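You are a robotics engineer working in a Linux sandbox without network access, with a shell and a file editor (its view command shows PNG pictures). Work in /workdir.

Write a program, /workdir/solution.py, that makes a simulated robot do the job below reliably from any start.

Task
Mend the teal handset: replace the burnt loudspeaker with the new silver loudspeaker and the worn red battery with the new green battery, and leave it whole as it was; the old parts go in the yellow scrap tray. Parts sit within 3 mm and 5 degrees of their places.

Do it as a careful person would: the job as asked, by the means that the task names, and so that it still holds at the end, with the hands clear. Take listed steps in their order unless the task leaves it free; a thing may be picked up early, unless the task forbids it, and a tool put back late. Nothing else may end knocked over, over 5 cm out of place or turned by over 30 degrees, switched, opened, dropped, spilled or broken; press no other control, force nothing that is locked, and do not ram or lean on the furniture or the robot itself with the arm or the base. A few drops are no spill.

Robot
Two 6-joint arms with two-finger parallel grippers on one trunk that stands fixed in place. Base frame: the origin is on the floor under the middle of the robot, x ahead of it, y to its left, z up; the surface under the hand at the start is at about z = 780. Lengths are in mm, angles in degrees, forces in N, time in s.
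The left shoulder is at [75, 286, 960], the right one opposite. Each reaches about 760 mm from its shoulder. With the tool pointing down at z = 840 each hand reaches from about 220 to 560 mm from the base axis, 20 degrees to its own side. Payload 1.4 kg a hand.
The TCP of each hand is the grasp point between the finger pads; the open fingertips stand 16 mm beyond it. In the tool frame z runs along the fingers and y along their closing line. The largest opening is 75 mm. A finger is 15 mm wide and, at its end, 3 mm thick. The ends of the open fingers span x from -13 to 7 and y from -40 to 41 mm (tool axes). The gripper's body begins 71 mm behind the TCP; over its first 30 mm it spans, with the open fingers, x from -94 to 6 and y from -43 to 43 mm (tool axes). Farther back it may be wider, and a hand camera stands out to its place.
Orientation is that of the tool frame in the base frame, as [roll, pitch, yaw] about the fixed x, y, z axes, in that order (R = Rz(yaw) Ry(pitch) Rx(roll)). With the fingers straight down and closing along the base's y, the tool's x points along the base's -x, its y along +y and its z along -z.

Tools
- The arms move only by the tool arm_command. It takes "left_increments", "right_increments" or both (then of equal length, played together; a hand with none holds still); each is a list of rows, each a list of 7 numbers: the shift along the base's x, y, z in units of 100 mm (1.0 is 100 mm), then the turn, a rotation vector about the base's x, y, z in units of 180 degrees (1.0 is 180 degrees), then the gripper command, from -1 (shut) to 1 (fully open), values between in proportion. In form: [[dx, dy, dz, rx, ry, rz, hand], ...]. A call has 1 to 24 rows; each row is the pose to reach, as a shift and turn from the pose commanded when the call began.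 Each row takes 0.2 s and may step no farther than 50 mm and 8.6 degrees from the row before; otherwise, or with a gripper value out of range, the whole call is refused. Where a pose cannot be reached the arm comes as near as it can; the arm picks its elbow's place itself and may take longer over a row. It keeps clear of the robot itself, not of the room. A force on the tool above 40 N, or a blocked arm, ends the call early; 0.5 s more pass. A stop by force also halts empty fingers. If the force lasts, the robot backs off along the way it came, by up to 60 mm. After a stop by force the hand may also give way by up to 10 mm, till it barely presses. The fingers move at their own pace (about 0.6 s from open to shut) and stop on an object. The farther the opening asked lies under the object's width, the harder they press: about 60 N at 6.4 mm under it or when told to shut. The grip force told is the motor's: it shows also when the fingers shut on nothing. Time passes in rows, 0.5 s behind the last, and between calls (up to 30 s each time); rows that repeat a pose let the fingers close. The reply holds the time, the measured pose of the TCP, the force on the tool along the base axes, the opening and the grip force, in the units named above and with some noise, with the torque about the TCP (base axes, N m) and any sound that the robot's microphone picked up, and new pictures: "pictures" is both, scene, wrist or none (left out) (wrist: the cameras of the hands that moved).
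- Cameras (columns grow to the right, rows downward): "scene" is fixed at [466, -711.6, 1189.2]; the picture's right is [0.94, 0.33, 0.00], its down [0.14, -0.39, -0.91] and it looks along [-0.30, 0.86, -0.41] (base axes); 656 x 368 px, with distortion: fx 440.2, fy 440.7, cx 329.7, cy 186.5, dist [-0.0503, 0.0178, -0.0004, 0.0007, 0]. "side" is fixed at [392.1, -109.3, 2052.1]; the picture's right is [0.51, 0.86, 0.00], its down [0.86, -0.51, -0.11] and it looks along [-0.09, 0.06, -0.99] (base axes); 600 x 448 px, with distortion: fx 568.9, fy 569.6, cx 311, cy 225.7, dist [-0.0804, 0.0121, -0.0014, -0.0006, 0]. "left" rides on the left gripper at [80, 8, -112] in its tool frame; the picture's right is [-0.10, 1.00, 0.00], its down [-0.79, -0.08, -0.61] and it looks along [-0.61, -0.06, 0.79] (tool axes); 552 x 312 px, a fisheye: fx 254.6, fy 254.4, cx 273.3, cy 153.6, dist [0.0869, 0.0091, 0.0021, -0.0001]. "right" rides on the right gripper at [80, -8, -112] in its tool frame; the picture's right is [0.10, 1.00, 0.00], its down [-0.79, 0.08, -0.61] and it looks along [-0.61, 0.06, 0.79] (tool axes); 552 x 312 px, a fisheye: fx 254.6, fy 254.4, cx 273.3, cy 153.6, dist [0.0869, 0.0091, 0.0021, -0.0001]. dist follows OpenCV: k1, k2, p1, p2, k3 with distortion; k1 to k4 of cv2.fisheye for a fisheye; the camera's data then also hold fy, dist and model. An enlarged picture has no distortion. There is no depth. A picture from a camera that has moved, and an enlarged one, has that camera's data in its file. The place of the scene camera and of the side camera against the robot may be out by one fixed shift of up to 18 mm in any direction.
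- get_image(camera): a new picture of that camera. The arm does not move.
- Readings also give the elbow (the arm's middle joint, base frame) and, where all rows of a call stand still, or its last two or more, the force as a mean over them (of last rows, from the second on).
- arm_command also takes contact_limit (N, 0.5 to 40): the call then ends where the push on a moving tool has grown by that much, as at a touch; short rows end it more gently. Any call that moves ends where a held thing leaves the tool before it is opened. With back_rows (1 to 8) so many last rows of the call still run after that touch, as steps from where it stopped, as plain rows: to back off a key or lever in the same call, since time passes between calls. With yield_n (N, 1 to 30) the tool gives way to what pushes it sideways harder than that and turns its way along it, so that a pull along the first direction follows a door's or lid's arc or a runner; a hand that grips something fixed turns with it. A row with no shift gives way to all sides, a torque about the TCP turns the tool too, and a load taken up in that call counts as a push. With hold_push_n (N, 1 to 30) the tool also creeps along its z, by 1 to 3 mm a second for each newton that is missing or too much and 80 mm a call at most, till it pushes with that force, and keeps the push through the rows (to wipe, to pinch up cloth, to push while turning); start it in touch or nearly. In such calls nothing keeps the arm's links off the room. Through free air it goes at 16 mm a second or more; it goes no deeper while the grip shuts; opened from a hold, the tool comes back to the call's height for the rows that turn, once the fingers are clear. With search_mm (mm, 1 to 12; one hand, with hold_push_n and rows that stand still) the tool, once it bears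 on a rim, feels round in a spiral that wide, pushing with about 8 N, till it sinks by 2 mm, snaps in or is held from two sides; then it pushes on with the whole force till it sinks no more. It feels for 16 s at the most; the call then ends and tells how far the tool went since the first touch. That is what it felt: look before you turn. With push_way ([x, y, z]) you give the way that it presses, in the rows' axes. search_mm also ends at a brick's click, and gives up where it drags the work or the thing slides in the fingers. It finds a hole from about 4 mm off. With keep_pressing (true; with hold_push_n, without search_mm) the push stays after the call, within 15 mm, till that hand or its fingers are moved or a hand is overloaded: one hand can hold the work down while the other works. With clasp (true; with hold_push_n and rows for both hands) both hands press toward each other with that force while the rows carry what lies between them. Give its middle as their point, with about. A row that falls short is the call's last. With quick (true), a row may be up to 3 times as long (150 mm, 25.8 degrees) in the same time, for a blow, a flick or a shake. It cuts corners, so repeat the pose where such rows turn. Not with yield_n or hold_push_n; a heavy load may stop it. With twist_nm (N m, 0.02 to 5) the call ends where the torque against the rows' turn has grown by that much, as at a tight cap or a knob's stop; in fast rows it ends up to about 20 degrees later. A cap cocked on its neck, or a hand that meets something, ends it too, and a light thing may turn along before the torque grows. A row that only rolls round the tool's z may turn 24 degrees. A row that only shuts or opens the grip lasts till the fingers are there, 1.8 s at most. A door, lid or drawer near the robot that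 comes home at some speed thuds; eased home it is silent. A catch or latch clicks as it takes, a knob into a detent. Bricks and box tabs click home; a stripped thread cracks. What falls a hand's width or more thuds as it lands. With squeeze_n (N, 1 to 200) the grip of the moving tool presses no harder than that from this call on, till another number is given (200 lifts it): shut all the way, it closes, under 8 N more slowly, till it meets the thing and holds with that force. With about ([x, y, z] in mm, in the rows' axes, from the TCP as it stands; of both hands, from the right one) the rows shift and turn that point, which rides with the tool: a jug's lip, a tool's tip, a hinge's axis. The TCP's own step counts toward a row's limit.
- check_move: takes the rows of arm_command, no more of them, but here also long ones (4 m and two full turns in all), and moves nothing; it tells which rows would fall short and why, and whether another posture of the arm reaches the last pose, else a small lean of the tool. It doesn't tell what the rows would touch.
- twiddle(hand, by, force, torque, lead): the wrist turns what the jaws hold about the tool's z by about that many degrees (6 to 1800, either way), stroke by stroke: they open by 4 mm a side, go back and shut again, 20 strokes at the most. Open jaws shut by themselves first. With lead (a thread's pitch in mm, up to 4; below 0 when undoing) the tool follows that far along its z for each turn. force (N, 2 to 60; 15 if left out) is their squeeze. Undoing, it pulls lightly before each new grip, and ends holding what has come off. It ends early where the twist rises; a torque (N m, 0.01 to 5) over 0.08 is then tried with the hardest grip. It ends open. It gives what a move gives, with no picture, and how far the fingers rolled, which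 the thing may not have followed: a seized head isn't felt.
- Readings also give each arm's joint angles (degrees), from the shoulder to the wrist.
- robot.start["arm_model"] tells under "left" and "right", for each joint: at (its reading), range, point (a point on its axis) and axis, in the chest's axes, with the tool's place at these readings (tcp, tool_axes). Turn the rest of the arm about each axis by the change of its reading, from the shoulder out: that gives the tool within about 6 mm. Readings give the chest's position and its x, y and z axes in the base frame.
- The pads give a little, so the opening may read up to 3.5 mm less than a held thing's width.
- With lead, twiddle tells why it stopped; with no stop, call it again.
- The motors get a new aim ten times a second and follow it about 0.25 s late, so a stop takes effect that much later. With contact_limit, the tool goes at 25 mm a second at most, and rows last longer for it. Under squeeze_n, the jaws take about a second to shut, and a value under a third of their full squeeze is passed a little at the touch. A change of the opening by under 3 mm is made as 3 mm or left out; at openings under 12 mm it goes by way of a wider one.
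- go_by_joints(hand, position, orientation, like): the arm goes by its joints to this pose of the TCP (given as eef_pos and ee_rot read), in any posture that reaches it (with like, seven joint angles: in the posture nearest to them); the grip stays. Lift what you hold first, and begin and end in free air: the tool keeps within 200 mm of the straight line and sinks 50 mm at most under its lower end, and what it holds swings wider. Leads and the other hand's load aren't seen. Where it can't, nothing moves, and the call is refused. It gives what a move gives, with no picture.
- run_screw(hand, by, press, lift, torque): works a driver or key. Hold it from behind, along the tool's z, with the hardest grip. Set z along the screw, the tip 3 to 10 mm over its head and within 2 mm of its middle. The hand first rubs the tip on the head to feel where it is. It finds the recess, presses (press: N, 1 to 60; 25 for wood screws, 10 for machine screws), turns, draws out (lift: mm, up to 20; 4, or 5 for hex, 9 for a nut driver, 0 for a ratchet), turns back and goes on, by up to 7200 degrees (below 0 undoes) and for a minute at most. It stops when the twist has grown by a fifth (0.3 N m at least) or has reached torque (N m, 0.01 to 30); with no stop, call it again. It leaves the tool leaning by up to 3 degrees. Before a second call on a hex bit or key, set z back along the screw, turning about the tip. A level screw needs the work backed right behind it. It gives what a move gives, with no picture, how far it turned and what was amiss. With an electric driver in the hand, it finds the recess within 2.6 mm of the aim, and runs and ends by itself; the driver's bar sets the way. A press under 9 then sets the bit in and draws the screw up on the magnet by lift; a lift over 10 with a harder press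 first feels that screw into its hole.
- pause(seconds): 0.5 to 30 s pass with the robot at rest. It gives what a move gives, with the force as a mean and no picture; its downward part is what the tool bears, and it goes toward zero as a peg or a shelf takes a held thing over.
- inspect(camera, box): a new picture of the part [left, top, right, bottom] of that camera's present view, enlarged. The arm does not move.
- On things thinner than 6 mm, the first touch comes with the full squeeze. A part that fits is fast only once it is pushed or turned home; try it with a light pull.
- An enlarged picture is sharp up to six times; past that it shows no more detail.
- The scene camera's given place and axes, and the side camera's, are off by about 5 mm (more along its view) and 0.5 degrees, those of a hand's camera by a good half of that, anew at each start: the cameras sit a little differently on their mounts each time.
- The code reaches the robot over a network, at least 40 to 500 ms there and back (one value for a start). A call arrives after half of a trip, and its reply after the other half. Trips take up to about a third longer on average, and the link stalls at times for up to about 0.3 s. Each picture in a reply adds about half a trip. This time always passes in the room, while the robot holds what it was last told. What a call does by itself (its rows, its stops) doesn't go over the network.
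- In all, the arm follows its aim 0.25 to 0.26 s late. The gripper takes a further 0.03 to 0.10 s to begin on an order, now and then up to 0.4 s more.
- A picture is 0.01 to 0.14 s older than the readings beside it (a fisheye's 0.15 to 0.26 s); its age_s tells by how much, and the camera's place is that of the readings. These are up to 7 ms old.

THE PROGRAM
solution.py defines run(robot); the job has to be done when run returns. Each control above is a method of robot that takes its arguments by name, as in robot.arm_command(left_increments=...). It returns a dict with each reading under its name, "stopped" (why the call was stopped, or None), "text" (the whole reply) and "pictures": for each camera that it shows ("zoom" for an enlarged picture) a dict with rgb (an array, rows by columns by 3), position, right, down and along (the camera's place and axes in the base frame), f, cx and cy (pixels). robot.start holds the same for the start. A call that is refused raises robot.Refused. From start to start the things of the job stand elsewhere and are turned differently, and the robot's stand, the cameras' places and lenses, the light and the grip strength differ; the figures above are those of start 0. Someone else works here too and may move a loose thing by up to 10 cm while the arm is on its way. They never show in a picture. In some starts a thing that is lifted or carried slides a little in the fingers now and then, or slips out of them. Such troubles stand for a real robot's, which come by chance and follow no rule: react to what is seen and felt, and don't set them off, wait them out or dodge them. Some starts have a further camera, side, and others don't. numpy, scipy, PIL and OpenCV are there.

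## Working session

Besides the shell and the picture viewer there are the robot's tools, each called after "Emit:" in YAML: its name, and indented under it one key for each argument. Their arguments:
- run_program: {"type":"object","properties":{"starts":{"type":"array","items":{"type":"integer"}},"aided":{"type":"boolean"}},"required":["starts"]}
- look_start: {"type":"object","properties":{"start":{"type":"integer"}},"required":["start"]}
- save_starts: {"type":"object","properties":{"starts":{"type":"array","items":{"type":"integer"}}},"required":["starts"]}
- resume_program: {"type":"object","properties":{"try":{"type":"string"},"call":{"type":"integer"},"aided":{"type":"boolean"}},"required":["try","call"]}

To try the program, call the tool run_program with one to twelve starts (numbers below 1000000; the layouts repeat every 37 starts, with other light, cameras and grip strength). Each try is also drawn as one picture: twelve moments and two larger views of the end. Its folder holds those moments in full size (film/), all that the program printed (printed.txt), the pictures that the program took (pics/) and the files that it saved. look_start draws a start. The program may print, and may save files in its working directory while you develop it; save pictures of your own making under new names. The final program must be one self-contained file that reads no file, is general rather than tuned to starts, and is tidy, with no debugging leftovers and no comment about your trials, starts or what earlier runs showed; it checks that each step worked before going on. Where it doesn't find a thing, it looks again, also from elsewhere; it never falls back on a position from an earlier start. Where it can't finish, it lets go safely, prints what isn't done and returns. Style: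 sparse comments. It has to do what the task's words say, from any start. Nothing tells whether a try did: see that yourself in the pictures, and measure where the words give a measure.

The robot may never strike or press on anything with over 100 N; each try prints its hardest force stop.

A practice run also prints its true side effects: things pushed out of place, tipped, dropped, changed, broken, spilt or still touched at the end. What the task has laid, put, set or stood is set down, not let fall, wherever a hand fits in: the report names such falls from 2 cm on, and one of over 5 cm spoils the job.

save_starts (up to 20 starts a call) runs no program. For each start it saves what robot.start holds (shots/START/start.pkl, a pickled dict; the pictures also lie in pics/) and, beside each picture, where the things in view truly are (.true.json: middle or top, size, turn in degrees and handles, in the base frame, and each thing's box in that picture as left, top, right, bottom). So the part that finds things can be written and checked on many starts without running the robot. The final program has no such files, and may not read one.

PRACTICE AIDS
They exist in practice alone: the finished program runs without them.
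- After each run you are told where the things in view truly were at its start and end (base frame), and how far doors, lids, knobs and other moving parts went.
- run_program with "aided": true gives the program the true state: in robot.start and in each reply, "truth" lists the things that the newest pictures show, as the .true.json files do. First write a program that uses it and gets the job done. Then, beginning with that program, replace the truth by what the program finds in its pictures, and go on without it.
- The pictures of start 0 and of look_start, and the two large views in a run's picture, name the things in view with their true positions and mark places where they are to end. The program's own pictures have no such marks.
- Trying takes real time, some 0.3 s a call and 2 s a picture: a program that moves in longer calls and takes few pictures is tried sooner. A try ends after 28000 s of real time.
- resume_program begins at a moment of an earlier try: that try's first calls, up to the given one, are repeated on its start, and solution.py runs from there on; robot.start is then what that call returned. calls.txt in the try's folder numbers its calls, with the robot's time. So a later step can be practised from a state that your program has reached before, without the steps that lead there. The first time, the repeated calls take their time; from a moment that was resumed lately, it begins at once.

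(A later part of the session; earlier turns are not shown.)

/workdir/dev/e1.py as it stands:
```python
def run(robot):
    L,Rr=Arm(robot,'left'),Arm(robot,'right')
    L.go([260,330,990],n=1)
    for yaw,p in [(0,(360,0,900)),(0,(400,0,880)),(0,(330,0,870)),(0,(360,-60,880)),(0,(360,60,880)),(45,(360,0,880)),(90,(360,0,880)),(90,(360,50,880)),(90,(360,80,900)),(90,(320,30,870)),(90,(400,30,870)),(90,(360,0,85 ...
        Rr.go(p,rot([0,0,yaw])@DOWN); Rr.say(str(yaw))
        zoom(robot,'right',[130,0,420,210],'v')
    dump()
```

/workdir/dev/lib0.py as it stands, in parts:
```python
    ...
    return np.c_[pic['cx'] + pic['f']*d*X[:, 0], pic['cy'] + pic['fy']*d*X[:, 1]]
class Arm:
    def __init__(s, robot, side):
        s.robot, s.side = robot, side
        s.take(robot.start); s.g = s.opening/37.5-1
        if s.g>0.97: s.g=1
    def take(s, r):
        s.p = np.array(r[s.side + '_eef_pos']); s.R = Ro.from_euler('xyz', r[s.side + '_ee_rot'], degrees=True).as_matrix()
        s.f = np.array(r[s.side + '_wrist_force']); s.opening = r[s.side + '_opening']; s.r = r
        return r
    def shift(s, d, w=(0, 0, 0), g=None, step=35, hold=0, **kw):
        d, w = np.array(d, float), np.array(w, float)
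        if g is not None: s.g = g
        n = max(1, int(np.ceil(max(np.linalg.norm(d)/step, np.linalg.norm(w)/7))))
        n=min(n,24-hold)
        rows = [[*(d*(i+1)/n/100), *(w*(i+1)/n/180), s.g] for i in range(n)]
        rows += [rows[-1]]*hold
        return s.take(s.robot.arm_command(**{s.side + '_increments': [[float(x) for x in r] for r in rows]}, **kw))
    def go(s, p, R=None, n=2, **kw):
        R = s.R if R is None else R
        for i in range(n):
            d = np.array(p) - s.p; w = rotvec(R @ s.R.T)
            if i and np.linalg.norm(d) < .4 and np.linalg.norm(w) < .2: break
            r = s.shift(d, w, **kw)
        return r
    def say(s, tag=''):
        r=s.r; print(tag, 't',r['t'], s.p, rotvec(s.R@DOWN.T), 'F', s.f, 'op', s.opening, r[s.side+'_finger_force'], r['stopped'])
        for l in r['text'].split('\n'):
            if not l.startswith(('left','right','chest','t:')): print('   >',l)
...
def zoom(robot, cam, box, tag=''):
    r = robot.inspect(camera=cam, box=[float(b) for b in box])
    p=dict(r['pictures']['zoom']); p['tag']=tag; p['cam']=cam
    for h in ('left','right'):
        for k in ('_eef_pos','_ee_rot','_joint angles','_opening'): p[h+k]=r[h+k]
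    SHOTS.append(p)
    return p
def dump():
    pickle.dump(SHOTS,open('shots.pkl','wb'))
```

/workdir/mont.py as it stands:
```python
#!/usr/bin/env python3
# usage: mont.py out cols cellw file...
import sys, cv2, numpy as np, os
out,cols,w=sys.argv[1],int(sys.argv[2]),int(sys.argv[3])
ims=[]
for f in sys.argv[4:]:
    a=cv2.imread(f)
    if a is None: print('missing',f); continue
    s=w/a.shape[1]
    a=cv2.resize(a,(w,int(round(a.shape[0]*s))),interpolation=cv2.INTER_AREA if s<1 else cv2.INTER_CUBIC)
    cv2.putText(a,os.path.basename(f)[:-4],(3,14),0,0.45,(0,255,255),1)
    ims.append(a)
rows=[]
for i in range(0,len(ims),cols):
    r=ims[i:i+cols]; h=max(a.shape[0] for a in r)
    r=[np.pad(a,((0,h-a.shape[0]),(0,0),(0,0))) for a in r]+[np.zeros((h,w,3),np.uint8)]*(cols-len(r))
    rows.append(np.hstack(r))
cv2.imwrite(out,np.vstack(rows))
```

Emit:
run_program:
  starts: [0]
  aided: true

```text
start 0: the program crashed; ended at 5 s after 4 calls; force stops 0; side effects: none; picture: runs/004_start0/film.png
truly, at the start (base frame, mm): silver loudspeaker middle [360.0, -188.0, 797.0], turned -60.0 degrees; green battery middle [389.0, -238.0, 797.0], turned -60.0 degrees; teal handset middle [360.0, 0.0, 797.0], turned -90.0 degrees; inner frame middle [360.0, 0.0, 805.0], turned -90.0 degrees; teal cover middle [360.0, 0.0, 809.0], turned -90.0 degrees; yellow scrap tray top [355.0, 190.0, 784.0], turned -90.0 degrees; steel phone holder middle [360.0, 0.0, 789.0], turned -90.0 degrees; spares block middle [373.0, -222.0, 787.0], turned -60.0 degrees; yellow scrap tray middle [355.0, 190.0, 790.0], turned -90.0 degrees; speaker board middle [475.0, 0.0, 781.0], turned -90.0 degrees; soldering iron middle [515.0, 126.0, 811.0], turned 0.0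 degrees; iron rest middle [515.0, 135.0, 800.0], turned -90.0 degrees; brass wool middle [625.0, 100.0, 794.0]; brass wool pot middle [625.0, 100.0, 795.0], turned -90.0 degrees; yellow cloth middle [661.0, -234.0, 783.0], its own corners [[580.0, -162.0, 787.0], [590.0, -309.0, 783.0], [737.0, -304.0, 784.0], [724.0, -161.0, 783.0]], 100% lying open; spare battery middle [672.0, -75.0, 782.0], turned 94.0 degrees
truly, at the end (base frame, mm): silver loudspeaker middle [360.0, -188.0, 797.0], turned -60.0 degrees; green battery middle [389.0, -238.0, 797.0], turned -60.0 degrees; teal handset middle [360.0, 0.0, 797.0], turned -90.0 degrees; inner frame middle [360.0, 0.0, 805.0], turned -90.0 degrees; teal cover middle [360.0, 0.0, 809.0], turned -90.0 degrees; yellow scrap tray top [355.0, 190.0, 784.0], turned -90.0 degrees; steel phone holder middle [360.0, 0.0, 789.0], turned -90.0 degrees; speaker board middle [475.0, 0.0, 781.0], turned -90.0 degrees; yellow scrap tray middle [355.0, 190.0, 790.0], turned -90.0 degrees; soldering iron middle [515.0, 126.0, 811.0], turned 0.0 degrees; iron rest middle [515.0, 135.0, 800.0], turned -90.0 degrees; spares block middle [373.0, -222.0, 787.0], turned -60.0 degrees; brass wool middle [625.0, 100.0, 794.0]; brass wool pot middle [625.0, 100.0, 795.0], turned -90.0 degrees; iron cord middle [502.0, 398.0, 786.0]; new speaker middle [675.0, -15.0, 782.0], turned -90.0 degrees
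truly, parts that move: station heat knob turns from -120 (shut) to 120 (open) degrees: -120 at the start, -120 to -120 on the way, -120 at the end
0 t 4.8 [361.5  -0.3 900.2] [0.  0.  0.1] F [-1.6 -2.3  0.2] op 75.0 0.1 None
Traceback (most recent call last):
  File "solution.py", line 56, in run
    zoom(robot,'right',[130,0,420,210],'v')
    ~~~~^^^^^^^^^^^^^^^^^^^^^^^^^^^^^^^^^^^
  File "solution.py", line 46, in zoom
    for k in ('_eef_pos','_ee_rot','_joint angles','_opening'): p[h+k]=r[h+k]
                                                                       ~^^^^^
KeyError: 'left_eef_pos'
```

```bash
cd /workdir; python3 - <<'E'
s=open('dev/lib0.py').read()
s=s.replace("""    for h in ('left','right'):
        for k in ('_eef_pos','_ee_rot','_joint angles','_opening'): p[h+k]=r[h+k]
""","""    for h in ('left','right'):
        for k in ('_eef_pos','_ee_rot','_joint angles','_opening'): p[h+k]=LAST.get(h+k)
""").replace("s.r = r\n","s.r = r; LAST.update(r)\n").replace("class Arm:","LAST={}\nclass Arm:")
open('dev/lib0.py','w').write(s)
E
cat dev/lib0.py dev/e1.py > solution.py
```

```text
(no output)
```

Emit:
run_program:
  starts: [0]
  aided: true

```text
start 0: the program ran to its end; ended at 40 s after 43 calls; force stops 0; side effects: none; picture: runs/005_start0/film.png
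truly, at the start (base frame, mm): silver loudspeaker middle [360.0, -188.0, 797.0], turned -60.0 degrees; green battery middle [389.0, -238.0, 797.0], turned -60.0 degrees; teal handset middle [360.0, 0.0, 797.0], turned -90.0 degrees; inner frame middle [360.0, 0.0, 805.0], turned -90.0 degrees; teal cover middle [360.0, 0.0, 809.0], turned -90.0 degrees; yellow scrap tray top [355.0, 190.0, 784.0], turned -90.0 degrees; steel phone holder middle [360.0, 0.0, 789.0], turned -90.0 degrees; spares block middle [373.0, -222.0, 787.0], turned -60.0 degrees; yellow scrap tray middle [355.0, 190.0, 790.0], turned -90.0 degrees; speaker board middle [475.0, 0.0, 781.0], turned -90.0 degrees; soldering iron middle [515.0, 126.0, 811.0], turned 0.0 degrees; iron rest middle [515.0, 135.0, 800.0], turned -90.0 degrees; brass wool middle [625.0, 100.0, 794.0]; brass wool pot middle [625.0, 100.0, 795.0], turned -90.0 degrees; yellow cloth middle [661.0, -234.0, 783.0], its own corners [[580.0, -162.0, 787.0], [590.0, -309.0, 783.0], [737.0, -304.0, 784.0], [724.0, -161.0, 783.0]], 100% lying open; spare battery middle [672.0, -75.0, 782.0], turned 94.0 degrees
truly, at the end (base frame, mm): silver loudspeaker middle [360.0, -188.0, 797.0], turned -60.0 degrees; green battery middle [389.0, -238.0, 797.0], turned -60.0 degrees; teal handset middle [360.0, 0.0, 797.0], turned -90.0 degrees; inner frame middle [360.0, 0.0, 805.0], turned -90.0 degrees; teal cover middle [360.0, 0.0, 809.0], turned -90.0 degrees; yellow scrap tray top [355.0, 190.0, 784.0], turned -90.0 degrees; steel phone holder middle [360.0, 0.0, 789.0], turned -90.0 degrees; speaker board middle [475.0, 0.0, 781.0], turned -90.0 degrees; yellow scrap tray middle [355.0, 190.0, 790.0], turned -90.0 degrees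; soldering iron middle [515.0, 126.0, 811.0], turned 0.0 degrees; iron rest middle [515.0, 135.0, 800.0], turned -90.0 degrees; spares block middle [373.0, -222.0, 787.0], turned -60.0 degrees; brass wool middle [625.0, 100.0, 794.0]; brass wool pot middle [625.0, 100.0, 795.0], turned -90.0 degrees; iron cord middle [502.0, 398.0, 786.0]; new speaker middle [675.0, -15.0, 782.0], turned -90.0 degrees
truly, parts that move: station heat knob turns from -120 (shut) to 120 (open) degrees: -120 at the start, -120 to -120 on the way, -120 at the end
0 t 4.8 [361.5  -0.3 900.2] [0.  0.  0.1] F [-1.6 -2.3  0.2] op 75.0 0.1 None
0 t 6.9 [399.7  -0.3 878.6] [-0.1  0.  -0.3] F [ 2.3  1.9 -0.7] op 75.0 0.1 None
0 t 9.1 [328.6   0.4 869.7] [ 0.  -0.1  0.1] F [ 1.6  1.3 -0.2] op 75.0 0.1 None
0 t 11.2 [361.6 -59.6 881. ] [ 0.2 -0.  -0.1] F [-2.9 -2.8 -0.4] op 75.0 0.0 None
0 t 13.6 [359.5  59.7 878. ] [-0.3 -0.   0.1] F [-3.9 -5.  -0.9] op 75.0 0.1 None
45 t 16.6 [359.3  -0.1 879.7] [-0.  -0.  44.8] F [ 1.   1.  -0.1] op 75.0 0.1 None
90 t 19.6 [359.6  -0.6 880.2] [ 0.08 -0.24 90.3 ] F [ 3.8  4.  -0.1] op 75.0 0.1 None
90 t 21.9 [360.4  50.3 878.9] [ 0.08 -0.24 90.1 ] F [-4.7 -5.2 -0.2] op 75.0 0.0 None
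90 t 23.9 [357.7  64.7 889.4] [ 0.08 -0.39 90.2 ] F [-0.1 -0.4 -0.1] op 75.0 0.1 None
90 t 26.0 [320.9  31.7 872. ] [-0.24 -0.39 89.9 ] F [-2.5 -5.  -0.8] op 75.0 0.2 None
90 t 28.2 [399.8  29.1 868.1] [-0.08  0.39 89.9 ] F [-0.7 -1.1  1. ] op 75.0 0.1 None
90 t 30.3 [360.3   0.4 851.2] [ 0.24 -0.08 90.2 ] F [ 0.4  0.8 -0.4] op 75.0 0.1 None
135 t 33.3 [359.6  -0.7 879.7] [ -0.07   0.17 135.  ] F [2.2 0.8 0. ] op 75.0 0.0 None
-45 t 39.8 [359.3  -0.6 880.1] [ -0.17  -0.15 -45.2 ] F [-1.9 -1.6  0. ] op 75.0 0.0 None
```

```bash
cd /workdir; P=runs/005_start0/pics; ls runs/005_start0; python3 mont.py pics/m1.png 5 330 $P/*_zoom.png
```

```text
calls.txt
film
film.png
pics
printed.txt
shots.pkl
solution.py
```

View /workdir/pics/m1.png

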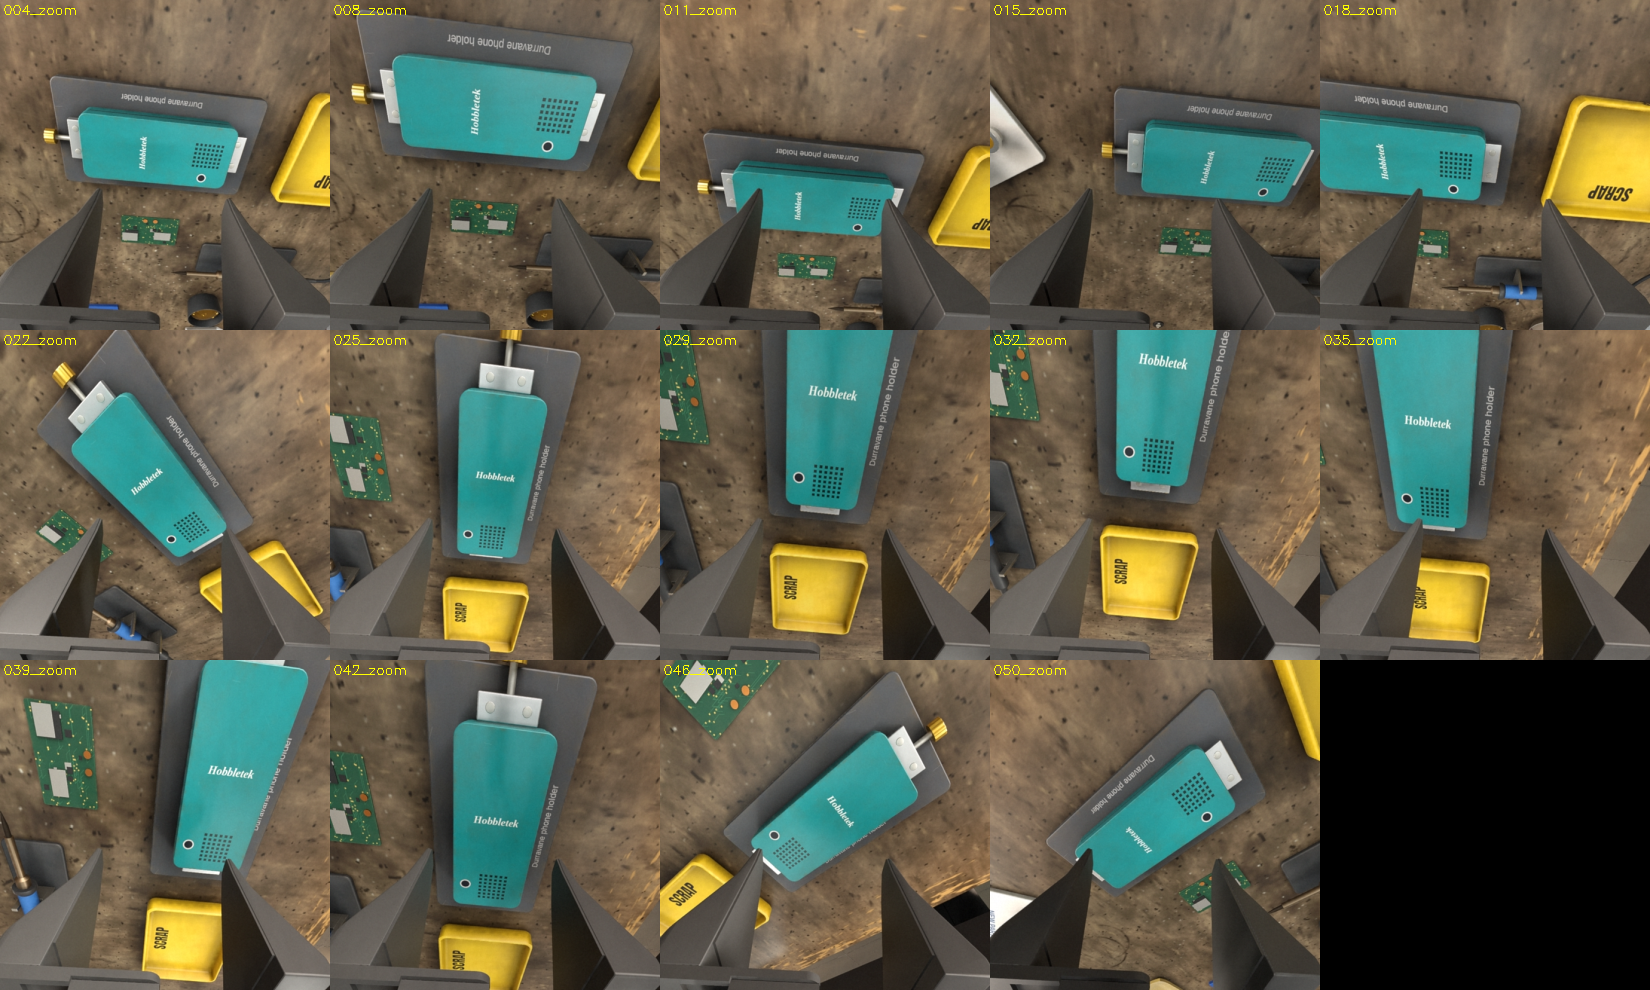

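```bash
cd /workdir; cat > dev/ba.py <<'E'
import pickle, numpy as np, cv2, sys
from scipy.spatial.transform import Rotation as Ro
from scipy.optimize import least_squares
from scipy.sparse import lil_matrix
np.set_printoptions(precision=2, suppress=True, linewidth=170)
def Kof(p): return np.array([[p['f'],0,p['cx']],[0,p['f'],p['cy']],[0,0,1.]])
def Cof(p):
    C=np.array([p['right'],p['down'],p['along']],float); u,_,v=np.linalg.svd(C); return u@v
def homo(K,C,pos,z,x0,y0,s):
    # ortho pixel (u,v) -> world x = x0 + v*s (down), y = y0 + u*s (right)
    A=np.array([[0,s,x0],[s,0,y0],[0,0,z]],float)-np.outer(pos,[0,0,1])
    return K@C@A
def ortho(p,C,pos,z,x0,y0,s,size):
    H=homo(Kof(p),C,pos,z,x0,y0,s)
    return cv2.warpPerspective(p['rgb'],H,size,flags=cv2.INTER_CUBIC|cv2.WARP_INVERSE_MAP),H
def proj(K,C,pos,P):
    X=(P-pos)@C.T@K.T; return X[:,:2]/X[:,2:]
def solve(S,poses,centre,z=795,half=170,s=0.35,gate=40):
    sift=cv2.SIFT_create(4000,contrastThreshold=0.01)
    F=[]
    n=int(2*half/s)
    for p,(C,pos) in zip(S,poses):
        im,H=ortho(p,C,pos,z,centre[0]-half,centre[1]-half,s,(n,n))
        m=np.full(p['rgb'].shape[:2],255,np.uint8)
        m=cv2.erode(cv2.warpPerspective(m,H,(n,n),flags=cv2.WARP_INVERSE_MAP),np.ones((15,15)))
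        k,d=sift.detectAndCompute(cv2.cvtColor(im,cv2.COLOR_RGB2GRAY),m)
        o=np.array([q.pt for q in k]); u=cv2.perspectiveTransform(o[None].astype(float),H)[0]
        F.append((o,u,d))
    par={}
    def find(a):
        while par.setdefault(a,a)!=a: a=par[a]
        return a
    bf=cv2.BFMatcher()
    for i in range(len(S)):
        for j in range(i):
            mm=[a for a,b in bf.knnMatch(F[i][2],F[j][2],k=2) if a.distance<.72*b.distance and np.linalg.norm(F[i][0][a.queryIdx]-F[j][0][a.trainIdx])*s<gate]
            if len(mm)<15: continue
            a=np.array([F[i][1][m.queryIdx] for m in mm]); b=np.array([F[j][1][m.trainIdx] for m in mm])
            a=(a-[S[i]['cx'],S[i]['cy']])/S[i]['f']; b=(b-[S[j]['cx'],S[j]['cy']])/S[j]['f']
            E,inl=cv2.findEssentialMat(a,b,np.eye(3),cv2.RANSAC,.999,1.2/S[i]['f'])
            for m,ok in zip(mm,inl.ravel()):
                if ok: par[find((i,m.queryIdx))]=find((j,m.trainIdx))
    tr={}
    for a in list(par): tr.setdefault(find(a),[]).append(a)
    tr=[t for t in tr.values() if len(t)>=3 and len({a[0] for a in t})==len(t)]
    ci=np.array([a[0] for t in tr for a in t]); pi=np.array([k for k,t in enumerate(tr) for a in t]); uv=np.array([F[a[0]][1][a[1]] for t in tr for a in t])
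    P=np.array([[centre[0]-half+F[t[0][0]][0][t[0][1]][1]*s,centre[1]-half+F[t[0][0]][0][t[0][1]][0]*s,z] for t in tr])
    Cs=np.array([c for c,_ in poses]); ps=np.array([q for _,q in poses]); f=np.array([p['f'] for p in S]); c=np.array([[p['cx'],p['cy']] for p in S])
    N=len(S)
    # LM with Schur complement
    p0=ps.copy(); C0=Cs.copy()
    for it in range(60):
        D=P[pi]-ps[ci]; X=np.einsum('nij,nj->ni',Cs[ci],D)
        r=X[:,:2]/X[:,2:]*f[ci,None]+c[ci]-uv
        e=np.linalg.norm(r,axis=1); sc=max(0.5,20*0.8**it); w=1/(1+(e/sc)**2)/0.4**2
        J=np.zeros((len(r),2,3)); J[:,0,0]=J[:,1,1]=1; J[:,:,2]=-X[:,:2]/X[:,2:]; J*= (f[ci]/X[:,2])[:,None,None]
        JP=J@Cs[ci]
        Sk=np.zeros((len(r),3,3)); Sk[:,0,1]=-D[:,2];Sk[:,0,2]=D[:,1];Sk[:,1,0]=D[:,2];Sk[:,1,2]=-D[:,0];Sk[:,2,0]=-D[:,1];Sk[:,2,1]=D[:,0]
        JC=np.concatenate([JP@Sk,-JP],2)
        U=np.zeros((N,6,6)); V=np.zeros((len(P),3,3)); gc=np.zeros((N,6)); gp=np.zeros((len(P),3)); W=np.zeros((len(P),N,6,3))
        np.add.at(U,ci,w[:,None,None]*JC.transpose(0,2,1)@JC); np.add.at(V,pi,w[:,None,None]*JP.transpose(0,2,1)@JP)
        np.add.at(gc,ci,w[:,None]*np.einsum('nij,ni->nj',JC,r)); np.add.at(gp,pi,w[:,None]*np.einsum('nij,ni->nj',JP,r))
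        W[pi,ci]=w[:,None,None]*JC.transpose(0,2,1)@JP
        V+=np.eye(3)*1e-2
        for k in range(N):
            U[k]+=np.diag([100.]*3+[.01]*3); gc[k]+=np.r_[100*Ro.from_matrix(Cs[k].T@C0[k]).as_rotvec(),.01*(ps[k]-p0[k])]
        W=W.reshape(len(P),6*N,3); Vi=np.linalg.inv(V); WV=W@Vi
        A=np.zeros((6*N,6*N))
        for k in range(N): A[6*k:6*k+6,6*k:6*k+6]=U[k]
        A-=np.einsum('pij,pkj->ik',WV,W,optimize=True); g=gc.ravel()-np.einsum('pij,pj->i',WV,gp)
        dc=-np.linalg.solve(A,g); dp=-np.einsum('pij,pj->pi',Vi,gp+np.einsum('pij,i->pj',W,dc))
        dc=dc.reshape(N,6); P+=dp; ps=ps+dc[:,3:]; Cs=Cs@Ro.from_rotvec(dc[:,:3]).as_matrix().transpose(0,2,1)
    print('tracks',len(P),'median err',np.median(e),'per cam',np.bincount(ci[e<1],minlength=N))
    good=np.array([e[pi==k].max()<1.2 for k in range(len(P))])
    return list(zip(Cs,ps)),P[good]
def planefit(P,z0,tol=8):
    m=abs(P[:,2]-z0)<tol
    rng=np.random.default_rng(0); best=None
    Q=P[m]
    for _ in range(500):
        a=Q[rng.choice(len(Q),3,replace=False)]; n=np.cross(a[1]-a[0],a[2]-a[0]); n/=np.linalg.norm(n)+1e-9
        i=abs((P-a[0])@n)<.4
        if best is None or i.sum()>best.sum(): best=i
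    for _ in range(3):
        c=P[best].mean(0); n=np.linalg.svd(P[best]-c,full_matrices=False)[2][2]; n*=np.sign(n[2]); best=abs((P-c)@n)<.5
    return c,n,best
def apply(poses,P,R,s,c0,c1):
    return [(C@R.T,(R@(p-c0))*s+c1) for C,p in poses],(P-c0)@R.T*s+c1
def level(poses,P):
    c,n,b=planefit(P,780,20)
    v=np.cross(n,[0,0,1.]); R=Ro.from_rotvec(v).as_matrix()
    print('table',c,n,b.sum())
    return apply(poses,P,R,1,c,np.array([c[0],c[1],780]))
if __name__=='__main__':
    S=pickle.load(open(sys.argv[1]+'/shots.pkl','rb'))
    poses=[(Cof(p),np.array(p['position'])) for p in S]
    poses,P=solve(S,poses,(360,0))
    poses,P=level(poses,P)
    poses,P=solve(S,poses,(360,0),gate=25)
    poses,P=level(poses,P)
    h,b=np.histogram(P[:,2],np.arange(775,820,.5)); print([(float(x),int(y)) for x,y in zip(b,h) if y>2])
    pickle.dump((poses,P),open(sys.argv[1]+'/ba.pkl','wb'))
    ims=[ortho(S[i],*poses[i],813,260,-110,.25,(880,800))[0] for i in (0,6)]
    cv2.imwrite('pics/m1.png',np.hstack(ims)[...,::-1])
E
time python3 dev/ba.py runs/005_start0
```

```text
tracks 2683 median err 0.15052189863430984 per cam [1112  895 1048  901  786 1098 1022  902  924  834  809  821  890  990]
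table [362.46  16.73 792.59] [0.03 0.01 1.  ] 1483
tracks 2681 median err 0.15103165179206235 per cam [1130  899  996  920  792 1082 1039  912  957  835  822  810  895  976]
table [363.09  14.98 792.16] [ 0. -0.  1.] 1520
[(778.5, 35), (779.0, 88), (779.5, 751), (780.0, 769), (780.5, 239), (781.0, 100), (781.5, 30), (782.0, 13), (783.5, 35), (784.0, 11), (790.0, 7), (790.5, 147), (796.0, 6), (809.0, 111), (809.5, 30)]
real	0m17.382s
user	0m30.803s
sys	0m0.575s
```

View /workdir/pics/m1.png

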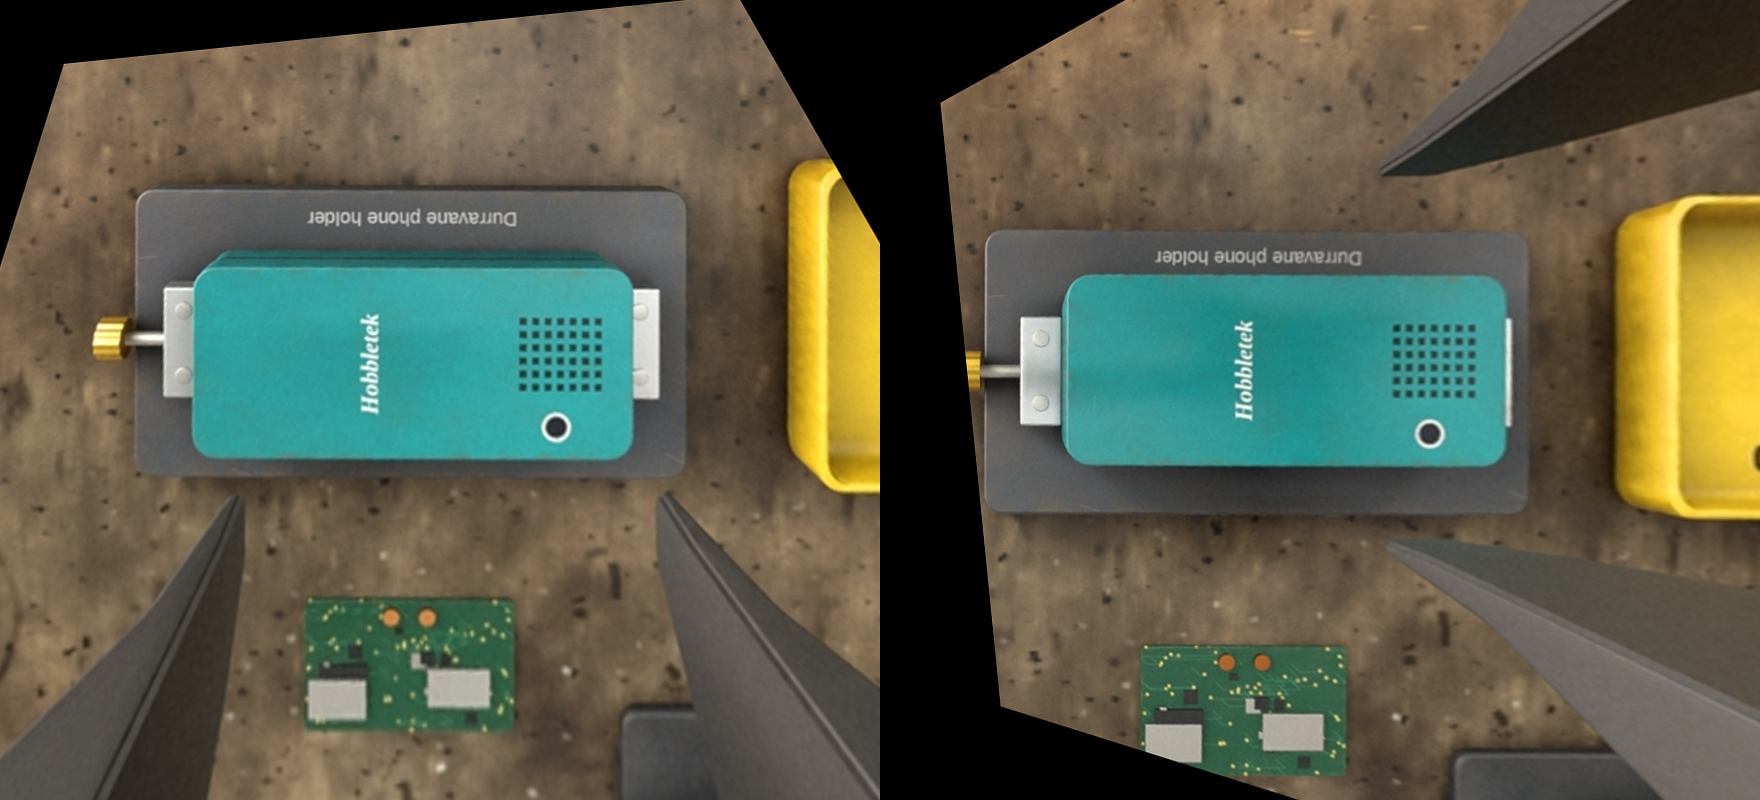

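```bash
cd /workdir; cat > dev/align.py <<'E'
import sys; sys.path.insert(0,'dev')
from ba import *
run=sys.argv[1]
S=pickle.load(open(run+'/shots.pkl','rb')); poses,P=pickle.load(open(run+'/ba.pkl','rb'))
c,n,b=planefit(P,809,3); print('cover plane',c,np.degrees(n[:2]),b.sum()); zc=c[2]
# intersection of teal masks over views = top face
acc=[]
s=.1
for i in (0,1,5,6,12,13):
    im,H=ortho(S[i],*poses[i],zc,300,-90,s,(1800,1200)); im=im.astype(float)
    t=(im[...,1]+im[...,2])/2-im[...,0]; acc.append(t)
t=np.min([acc[k] for k in (0,1,3)],0)
m=(t>50).astype(np.uint8); cs,_=cv2.findContours(m,cv2.RETR_EXTERNAL,cv2.CHAIN_APPROX_NONE); cc=max(cs,key=cv2.contourArea)
(u,v),(w,h),a=cv2.minAreaRect(cc); print(u,v,w*s,h*s,a)
if w<h: w,h,a=h,w,a-90
sc=127/(w*s); print('scale',sc,'width',h*s*sc,'height',(zc-780)*sc)
c0=np.array([300+v*s,-90+u*s,780]); R=Ro.from_euler('z',a,degrees=True).as_matrix()
poses,P=apply(poses,P,R,sc,c0,np.array([360,0,780]))
pickle.dump((poses,P),open(run+'/al.pkl','wb'))
h,b=np.histogram(P[:,2],np.arange(775,820,.25)); print([(float(x),int(y)) for x,y in zip(b,h) if y>2])
for p,(C,pos) in zip(S,poses):
    C0=Cof(p); Re=C.T@C0; tcp=np.array(p['right_eef_pos']); true=pos+Re@(tcp-p['position'])
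    Rt=Ro.from_euler('xyz',p['right_ee_rot'],degrees=True).as_matrix()
    e=np.degrees(Ro.from_matrix(Re).as_rotvec())
    print(tcp,np.array(p['right_joint angles']),'rot err',e,'tool',Rt.T@e,'tcp err',true-tcp)
ims=[ortho(S[i],*poses[i],813,310,-110,.25,(880,400))[0] for i in (0,6)]+[ortho(S[i],*poses[i],792,310,-110,.25,(880,400))[0] for i in (0,6)]
cv2.imwrite('pics/m1.png',np.vstack([np.hstack(ims[:2]),np.hstack(ims[2:])])[...,::-1])
E
python3 dev/align.py runs/005_start0
```

```text
cover plane [458.99  23.91 781.61] [0.6  0.36] 66
888.03271484375 562.29150390625 121.61351318359375 48.71575012207032 0.5055378675460815
scale 1.0442918445113458 width 50.87346055173063 height 1.6847296724140222
[(778.25, 4), (778.5, 10), (778.75, 22), (779.0, 37), (779.25, 61), (779.5, 174), (779.75, 566), (780.0, 588), (780.25, 173), (780.5, 105), (780.75, 120), (781.0, 73), (781.25, 37), (781.5, 29), (781.75, 9), (782.0, 7), (782.25, 9), (783.75, 14), (784.0, 22), (784.25, 8), (790.75, 7), (791.0, 94), (791.25, 51), (797.0, 4), (810.5, 48), (810.75, 89)]
[361.5  -0.3 900.2] [41.  44.5  0.  61.  74.5 90.  40.9] rot err [ 0.77 -2.01  0.72] tool [-0.77 -2.02 -0.72] tcp err [  0.1   -1.69 -18.4 ]
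[399.7  -0.3 878.6] [38.  54.4  0.  48.2 77.5 90.  38.3] rot err [ 0.63 -2.    0.6 ] tool [-0.64 -2.   -0.6 ] tcp err [ -1.98  -2.83 -17.25]
[328.6   0.4 869.7] [43.9 39.2  0.  77.1 63.6 90.1 43.8] rot err [ 0.76 -1.95  0.72] tool [-0.76 -1.95 -0.72] tcp err [  2.07  -1.97 -16.35]
[361.6 -59.6 881. ] [34.8 35.6  0.  80.4 63.9 89.8 34.9] rot err [ 0.9  -2.46  0.42] tool [-0.9  -2.46 -0.43] tcp err [  0.82   1.52 -16.11]
[359.5  59.7 878. ] [46.4 59.4  0.  38.9 82.  90.2 46.3] rot err [ 0.88 -1.73  0.88] tool [-0.87 -1.73 -0.87] tcp err [ -0.71  -7.3  -19.25]
[359.3  -0.1 879.7] [45.  48.   0.  59.5 72.5 90.   0.2] rot err [ 0.92 -1.81  0.77] tool [ 0.62 -1.93 -0.77] tcp err [ -2.04   2.71 -17.81]
[359.6  -0.6 880.2] [ 48.9  44.2   0.   66.1  69.5  89.9 -41.4] rot err [ 0.93 -1.16  0.5 ] tool [ 1.17 -0.93 -0.5 ] tcp err [ -4.19   2.92 -17.93]
[360.4  50.3 878.9] [ 52.7  57.6   0.   42.   80.1  90.  -37.4] rot err [ 0.92 -1.28  0.59] tool [ 1.28 -0.92 -0.59] tcp err [ -6.58   0.03 -19.68]
[357.7  64.7 889.4] [ 53.9  64.4   0.   26.6  88.7  90.  -36.2] rot err [ 1.13 -1.38  0.5 ] tool [ 1.38 -1.13 -0.5 ] tcp err [ -5.47  -1.05 -19.16]
[320.9  31.7 872. ] [ 55.3  44.9   0.   66.8  68.   90.2 -34.6] rot err [ 1.18 -1.41  0.52] tool [ 1.41 -1.18 -0.52] tcp err [ -2.57   1.41 -17.66]
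[399.8  29.1 868.1] [ 47.7  63.2   0.   33.8  83.3  90.  -42.3] rot err [ 1.02 -1.55  0.73] tool [ 1.55 -1.02 -0.72] tcp err [ -9.05   2.61 -17.01]
[360.3   0.4 851.2] [ 48.8  45.9   0.   69.8  64.2  89.8 -41.4] rot err [ 1.03 -1.53  0.51] tool [ 1.54 -1.03 -0.51] tcp err [ -4.29   3.3  -15.53]
[359.6  -0.7 879.7] [ 50.9  37.1   0.   78.3  64.7  90.1 -84.1] rot err [ 0.98 -1.27  0.52] tool [ 1.6   0.21 -0.52] tcp err [ -8.83   2.82 -16.73]
[359.3  -0.6 880.1] [39.2 37.   0.  78.3 64.9 90.2 84.4] rot err [ 0.45 -1.99  0.81] tool [-1.74 -1.08 -0.8 ] tcp err [ -2.08  -5.55 -15.86]
```

```bash
cd /workdir; sed -i 's/c,n,b=planefit(P,809,3)/c,n,b=planefit(P[abs(P[:,2]-809)<3],809,3)/' dev/align.py; python3 dev/align.py runs/005_start0
```

```text
cover plane [350.77   6.86 809.47] [-0.17 -0.02] 141
832.2196044921875 524.4603271484375 112.32966308593751 48.78507690429688 0.2923228442668915
scale 1.1306007381401917 width 55.15644395822407 height 33.31569639067118
[(778.25, 9), (778.5, 17), (778.75, 16), (779.0, 38), (779.25, 67), (779.5, 186), (779.75, 541), (780.0, 570), (780.25, 170), (780.5, 96), (780.75, 106), (781.0, 93), (781.25, 50), (781.5, 30), (781.75, 13), (782.0, 10), (782.25, 5), (782.5, 7), (784.0, 8), (784.25, 27), (784.5, 9), (791.5, 3), (791.75, 9), (792.0, 124), (792.25, 18), (798.25, 6), (813.0, 19), (813.25, 117), (813.5, 3)]
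[361.5  -0.3 900.2] [41.  44.5  0.  61.  74.5 90.  40.9] rot err [ 0.77 -2.02  0.51] tool [-0.77 -2.02 -0.51] tcp err [-2.53  3.66 -1.04]
[399.7  -0.3 878.6] [38.  54.4  0.  48.2 77.5 90.  38.3] rot err [ 0.62 -2.    0.39] tool [-0.63 -2.   -0.38] tcp err [-1.64  2.39 -1.59]
[328.6   0.4 869.7] [43.9 39.2  0.  77.1 63.6 90.1 43.8] rot err [ 0.76 -1.95  0.51] tool [-0.75 -1.95 -0.51] tcp err [-3.09  3.52 -1.36]
[361.6 -59.6 881. ] [34.8 35.6  0.  80.4 63.9 89.8 34.9] rot err [ 0.89 -2.46  0.21] tool [-0.9  -2.46 -0.22] tcp err [-1.99  2.23 -0.2 ]
[359.5  59.7 878. ] [46.4 59.4  0.  38.9 82.  90.2 46.3] rot err [ 0.87 -1.73  0.67] tool [-0.87 -1.73 -0.66] tcp err [-3.28  2.62 -3.72]
[359.3  -0.1 879.7] [45.  48.   0.  59.5 72.5 90.   0.2] rot err [ 0.91 -1.81  0.56] tool [ 0.63 -1.93 -0.56] tcp err [-2.51  3.99 -2.07]
[359.6  -0.6 880.2] [ 48.9  44.2   0.   66.1  69.5  89.9 -41.4] rot err [ 0.93 -1.17  0.29] tool [ 1.17 -0.92 -0.29] tcp err [ 0.14  2.71 -2.1 ]
[360.4  50.3 878.9] [ 52.7  57.6   0.   42.   80.1  90.  -37.4] rot err [ 0.91 -1.28  0.38] tool [ 1.28 -0.91 -0.38] tcp err [-2.23  3.8  -4.04]
[357.7  64.7 889.4] [ 53.9  64.4   0.   26.6  88.7  90.  -36.2] rot err [ 1.13 -1.38  0.29] tool [ 1.38 -1.12 -0.29] tcp err [-1.22  3.78 -2.65]
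[320.9  31.7 872. ] [ 55.3  44.9   0.   66.8  68.   90.2 -34.6] rot err [ 1.18 -1.41  0.31] tool [ 1.41 -1.18 -0.3 ] tcp err [-1.3   3.84 -2.44]
[399.8  29.1 868.1] [ 47.7  63.2   0.   33.8  83.3  90.  -42.3] rot err [ 1.02 -1.55  0.51] tool [ 1.55 -1.02 -0.51] tcp err [-1.71  4.74 -2.02]
[360.3   0.4 851.2] [ 48.8  45.9   0.   69.8  64.2  89.8 -41.4] rot err [ 1.03 -1.54  0.29] tool [ 1.54 -1.02 -0.3 ] tcp err [ 0.06  3.18 -1.88]
[359.6  -0.7 879.7] [ 50.9  37.1   0.   78.3  64.7  90.1 -84.1] rot err [ 0.98 -1.27  0.31] tool [ 1.59  0.21 -0.3 ] tcp err [-0.45  5.06 -0.63]
[359.3  -0.6 880.1] [39.2 37.   0.  78.3 64.9 90.2 84.4] rot err [ 0.45 -1.99  0.59] tool [-1.73 -1.09 -0.59] tcp err [-3.61  4.48  0.11]
```

```bash
cd /workdir; cat > dev/kin.py <<'E'
import pickle, numpy as np
from scipy.spatial.transform import Rotation as Ro
from scipy.optimize import least_squares
np.set_printoptions(precision=1, suppress=True, linewidth=170)
d=pickle.load(open('/workdir/shots/0/start.pkl','rb'))
DOWN=np.diag([-1.,1,-1])
J=[0,1,3,4,5,6]
def fk(side,q):
    m=d['arm_model'][side]; p=np.array(m['tcp']); R=np.array(m['tool_axes']).T
    for k,j in reversed(list(enumerate(J))):
        a=np.array(m['axis'][j]); Q=Ro.from_rotvec(a/np.linalg.norm(a)*np.radians(q[k]-m['at'][j])).as_matrix()
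        p=Q@(p-m['point'][j])+m['point'][j]; R=Q@R
    return p+[0,0,960],R
def ik(side,p,R,q0=None):
    m=d['arm_model'][side]; rg=np.array(m['range'])[J]
    def f(q):
        a,b=fk(side,q); return np.r_[a-p,3*np.degrees(Ro.from_matrix(b@R.T).as_rotvec())]
    s=least_squares(f,q0 if q0 is not None else [30,45,60,70,90,0],bounds=(rg[:,0],rg[:,1]))
    return s.x,np.linalg.norm(s.fun)
def pose(yaw,lean=0): return Ro.from_euler('z',yaw,degrees=True).as_matrix()@DOWN@Ro.from_euler('y',lean,degrees=True).as_matrix()
if __name__=='__main__':
    for side,yaw in (('right',90),('left',-90)):
        for z in (820,850,880):
            print(side,z)
            for y in (100,50,0,-50):
                print('  y',y,end=': ')
                for x in (360,410,460,510):
                    q,e=ik(side,np.array([x,y,z]),pose(yaw)); print('%d: e%.0f q2=%.0f q4=%.0f q6=%.0f'%(x,e,q[2],q[3],q[5]),end=' | ')
                print()
E
python3 dev/kin.py
```

```text
right 820
  y 100: 360: e6 q2=14 q4=86 q6=-34 | 410: e23 q2=14 q4=81 q6=-39 | 460: e41 q2=14 q4=76 q6=-43 | 510: e61 q2=14 q4=70 q6=-47 | 
  y 50: 360: e0 q2=53 q4=68 q6=-37 | 410: e0 q2=14 q4=87 q6=-42 | 460: e20 q2=14 q4=82 q6=-46 | 510: e41 q2=14 q4=76 q6=-50 | 
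  y 0: 360: e0 q2=73 q4=59 q6=-41 | 410: e0 q2=56 q4=67 q6=-46 | 460: e1 q2=14 q4=87 q6=-49 | 510: e23 q2=14 q4=81 q6=-53 | 
  y -50: 360: e0 q2=88 q4=52 q6=-46 | 410: e0 q2=73 q4=59 q6=-50 | 460: e0 q2=53 q4=68 q6=-54 | 510: e6 q2=14 q4=86 q6=-57 | 
right 850
  y 100: 360: e10 q2=14 q4=88 q6=-34 | 410: e27 q2=14 q4=84 q6=-39 | 460: e45 q2=14 q4=78 q6=-43 | 510: e64 q2=14 q4=72 q6=-48 | 
  y 50: 360: e0 q2=48 q4=74 q6=-37 | 410: e5 q2=17 q4=88 q6=-42 | 460: e24 q2=14 q4=84 q6=-46 | 510: e45 q2=14 q4=78 q6=-50 | 
  y 0: 360: e0 q2=70 q4=64 q6=-41 | 410: e0 q2=51 q4=72 q6=-46 | 460: e5 q2=17 q4=88 q6=-49 | 510: e27 q2=14 q4=83 q6=-54 | 
  y -50: 360: e0 q2=85 q4=58 q6=-46 | 410: e0 q2=70 q4=64 q6=-50 | 460: e0 q2=48 q4=74 q6=-54 | 510: e10 q2=14 q4=88 q6=-57 | 
right 880
  y 100: 360: e15 q2=18 q4=88 q6=-34 | 410: e31 q2=14 q4=86 q6=-39 | 460: e49 q2=14 q4=80 q6=-44 | 510: e69 q2=14 q4=74 q6=-48 | 
  y 50: 360: e0 q2=41 q4=81 q6=-37 | 410: e10 q2=21 q4=88 q6=-42 | 460: e29 q2=14 q4=86 q6=-46 | 510: e50 q2=14 q4=80 q6=-51 | 
  y 0: 360: e0 q2=65 q4=70 q6=-41 | 410: e0 q2=45 q4=79 q6=-46 | 460: e10 q2=20 q4=88 q6=-50 | 510: e32 q2=14 q4=85 q6=-54 | 
  y -50: 360: e0 q2=81 q4=64 q6=-46 | 410: e0 q2=65 q4=70 q6=-50 | 460: e0 q2=40 q4=81 q6=-54 | 510: e16 q2=17 q4=88 q6=-57 | 
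left 820
  y 100: 360: e0 q2=99 q4=48 q6=-51 | 410: e0 q2=85 q4=53 q6=-55 | 460: e0 q2=68 q4=61 q6=-59 | 510: e0 q2=41 q4=74 q6=-62 | 
  y 50: 360: e0 q2=88 q4=52 q6=-46 | 410: e0 q2=73 q4=59 q6=-50 | 460: e0 q2=53 q4=68 q6=-54 | 510: e6 q2=14 q4=86 q6=-57 | 
  y 0: 360: e0 q2=73 q4=59 q6=-41 | 410: e0 q2=56 q4=67 q6=-45 | 460: e1 q2=14 q4=87 q6=-49 | 510: e23 q2=14 q4=81 q6=-53 | 
  y -50: 360: e0 q2=53 q4=68 q6=-37 | 410: e0 q2=14 q4=87 q6=-42 | 460: e20 q2=14 q4=82 q6=-46 | 510: e41 q2=14 q4=76 q6=-50 | 
left 850
  y 100: 360: e0 q2=96 q4=54 q6=-51 | 410: e0 q2=82 q4=59 q6=-55 | 460: e0 q2=64 q4=67 q6=-59 | 510: e0 q2=33 q4=81 q6=-62 | 
  y 50: 360: e0 q2=85 q4=58 q6=-46 | 410: e0 q2=70 q4=64 q6=-50 | 460: e0 q2=48 q4=74 q6=-54 | 510: e10 q2=14 q4=88 q6=-57 | 
  y 0: 360: e0 q2=70 q4=64 q6=-41 | 410: e0 q2=52 q4=72 q6=-45 | 460: e5 q2=17 q4=88 q6=-49 | 510: e27 q2=14 q4=83 q6=-54 | 
  y -50: 360: e0 q2=48 q4=74 q6=-37 | 410: e5 q2=17 q4=88 q6=-42 | 460: e24 q2=14 q4=84 q6=-46 | 510: e45 q2=14 q4=78 q6=-50 | 
left 880
  y 100: 360: e0 q2=92 q4=60 q6=-51 | 410: e0 q2=78 q4=65 q6=-55 | 460: e0 q2=59 q4=73 q6=-59 | 510: e2 q2=25 q4=88 q6=-62 | 
  y 50: 360: e0 q2=81 q4=64 q6=-46 | 410: e0 q2=65 q4=70 q6=-50 | 460: e0 q2=40 q4=81 q6=-54 | 510: e16 q2=17 q4=88 q6=-57 | 
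  y 0: 360: e0 q2=65 q4=70 q6=-41 | 410: e0 q2=45 q4=79 q6=-45 | 460: e10 q2=20 q4=88 q6=-50 | 510: e32 q2=14 q4=85 q6=-54 | 
  y -50: 360: e0 q2=41 q4=81 q6=-37 | 410: e10 q2=21 q4=88 q6=-42 | 460: e29 q2=14 q4=86 q6=-46 | 510: e50 q2=14 q4=80 q6=-51 | 
```

Emit:
save_starts:
  starts: [20,21,22,23]

```text
shots/20: start.pkl, pics/000_scene.true.json, pics/000_right.true.json, pics/000_left.true.json, pics/000_side.true.json
shots/21: start.pkl, pics/000_scene.true.json, pics/000_right.true.json, pics/000_left.true.json, pics/000_side.true.json
shots/22: start.pkl, pics/000_scene.true.json, pics/000_right.true.json, pics/000_left.true.json, pics/000_side.true.json
shots/23: start.pkl, pics/000_scene.true.json, pics/000_right.true.json, pics/000_left.true.json, pics/000_side.true.json
```

```bash
cd /workdir; cat > dev/t1.py <<'E'
import sys,json; sys.path.insert(0,'dev')
from ba import *
p=json.load(open('runs/003_start0/pics/002_zoom.json')); C=Cof(p)
R=Ro.from_euler('xyz',[-179.9,0.1,-179.8],degrees=True).as_matrix(); t=np.array([304.6,-137.5,997.5])
o=R.T@(p['position']-t)
im=cv2.imread('runs/003_start0/pics/002_zoom.png')
cv2.imwrite('pics/m1.png',np.hstack([cv2.resize(im[170:250,20:100],None,fx=8,fy=8,interpolation=cv2.INTER_CUBIC),cv2.resize(im[200:280,450:530],None,fx=8,fy=8,interpolation=cv2.INTER_CUBIC)]))
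rs=[]
for u,v in ((64,189.5),(483,223.5)):
    d=R.T@C.T@np.array([(u-p['cx'])/p['f'],(v-p['cy'])/p['f'],1]); rs.append(d)
    print(o+d*(16-o[2])/d[2])
E
python3 dev/t1.py
```

```text
[  5.82 -37.86  16.  ]
[ 6.15 40.05 16.  ]
```

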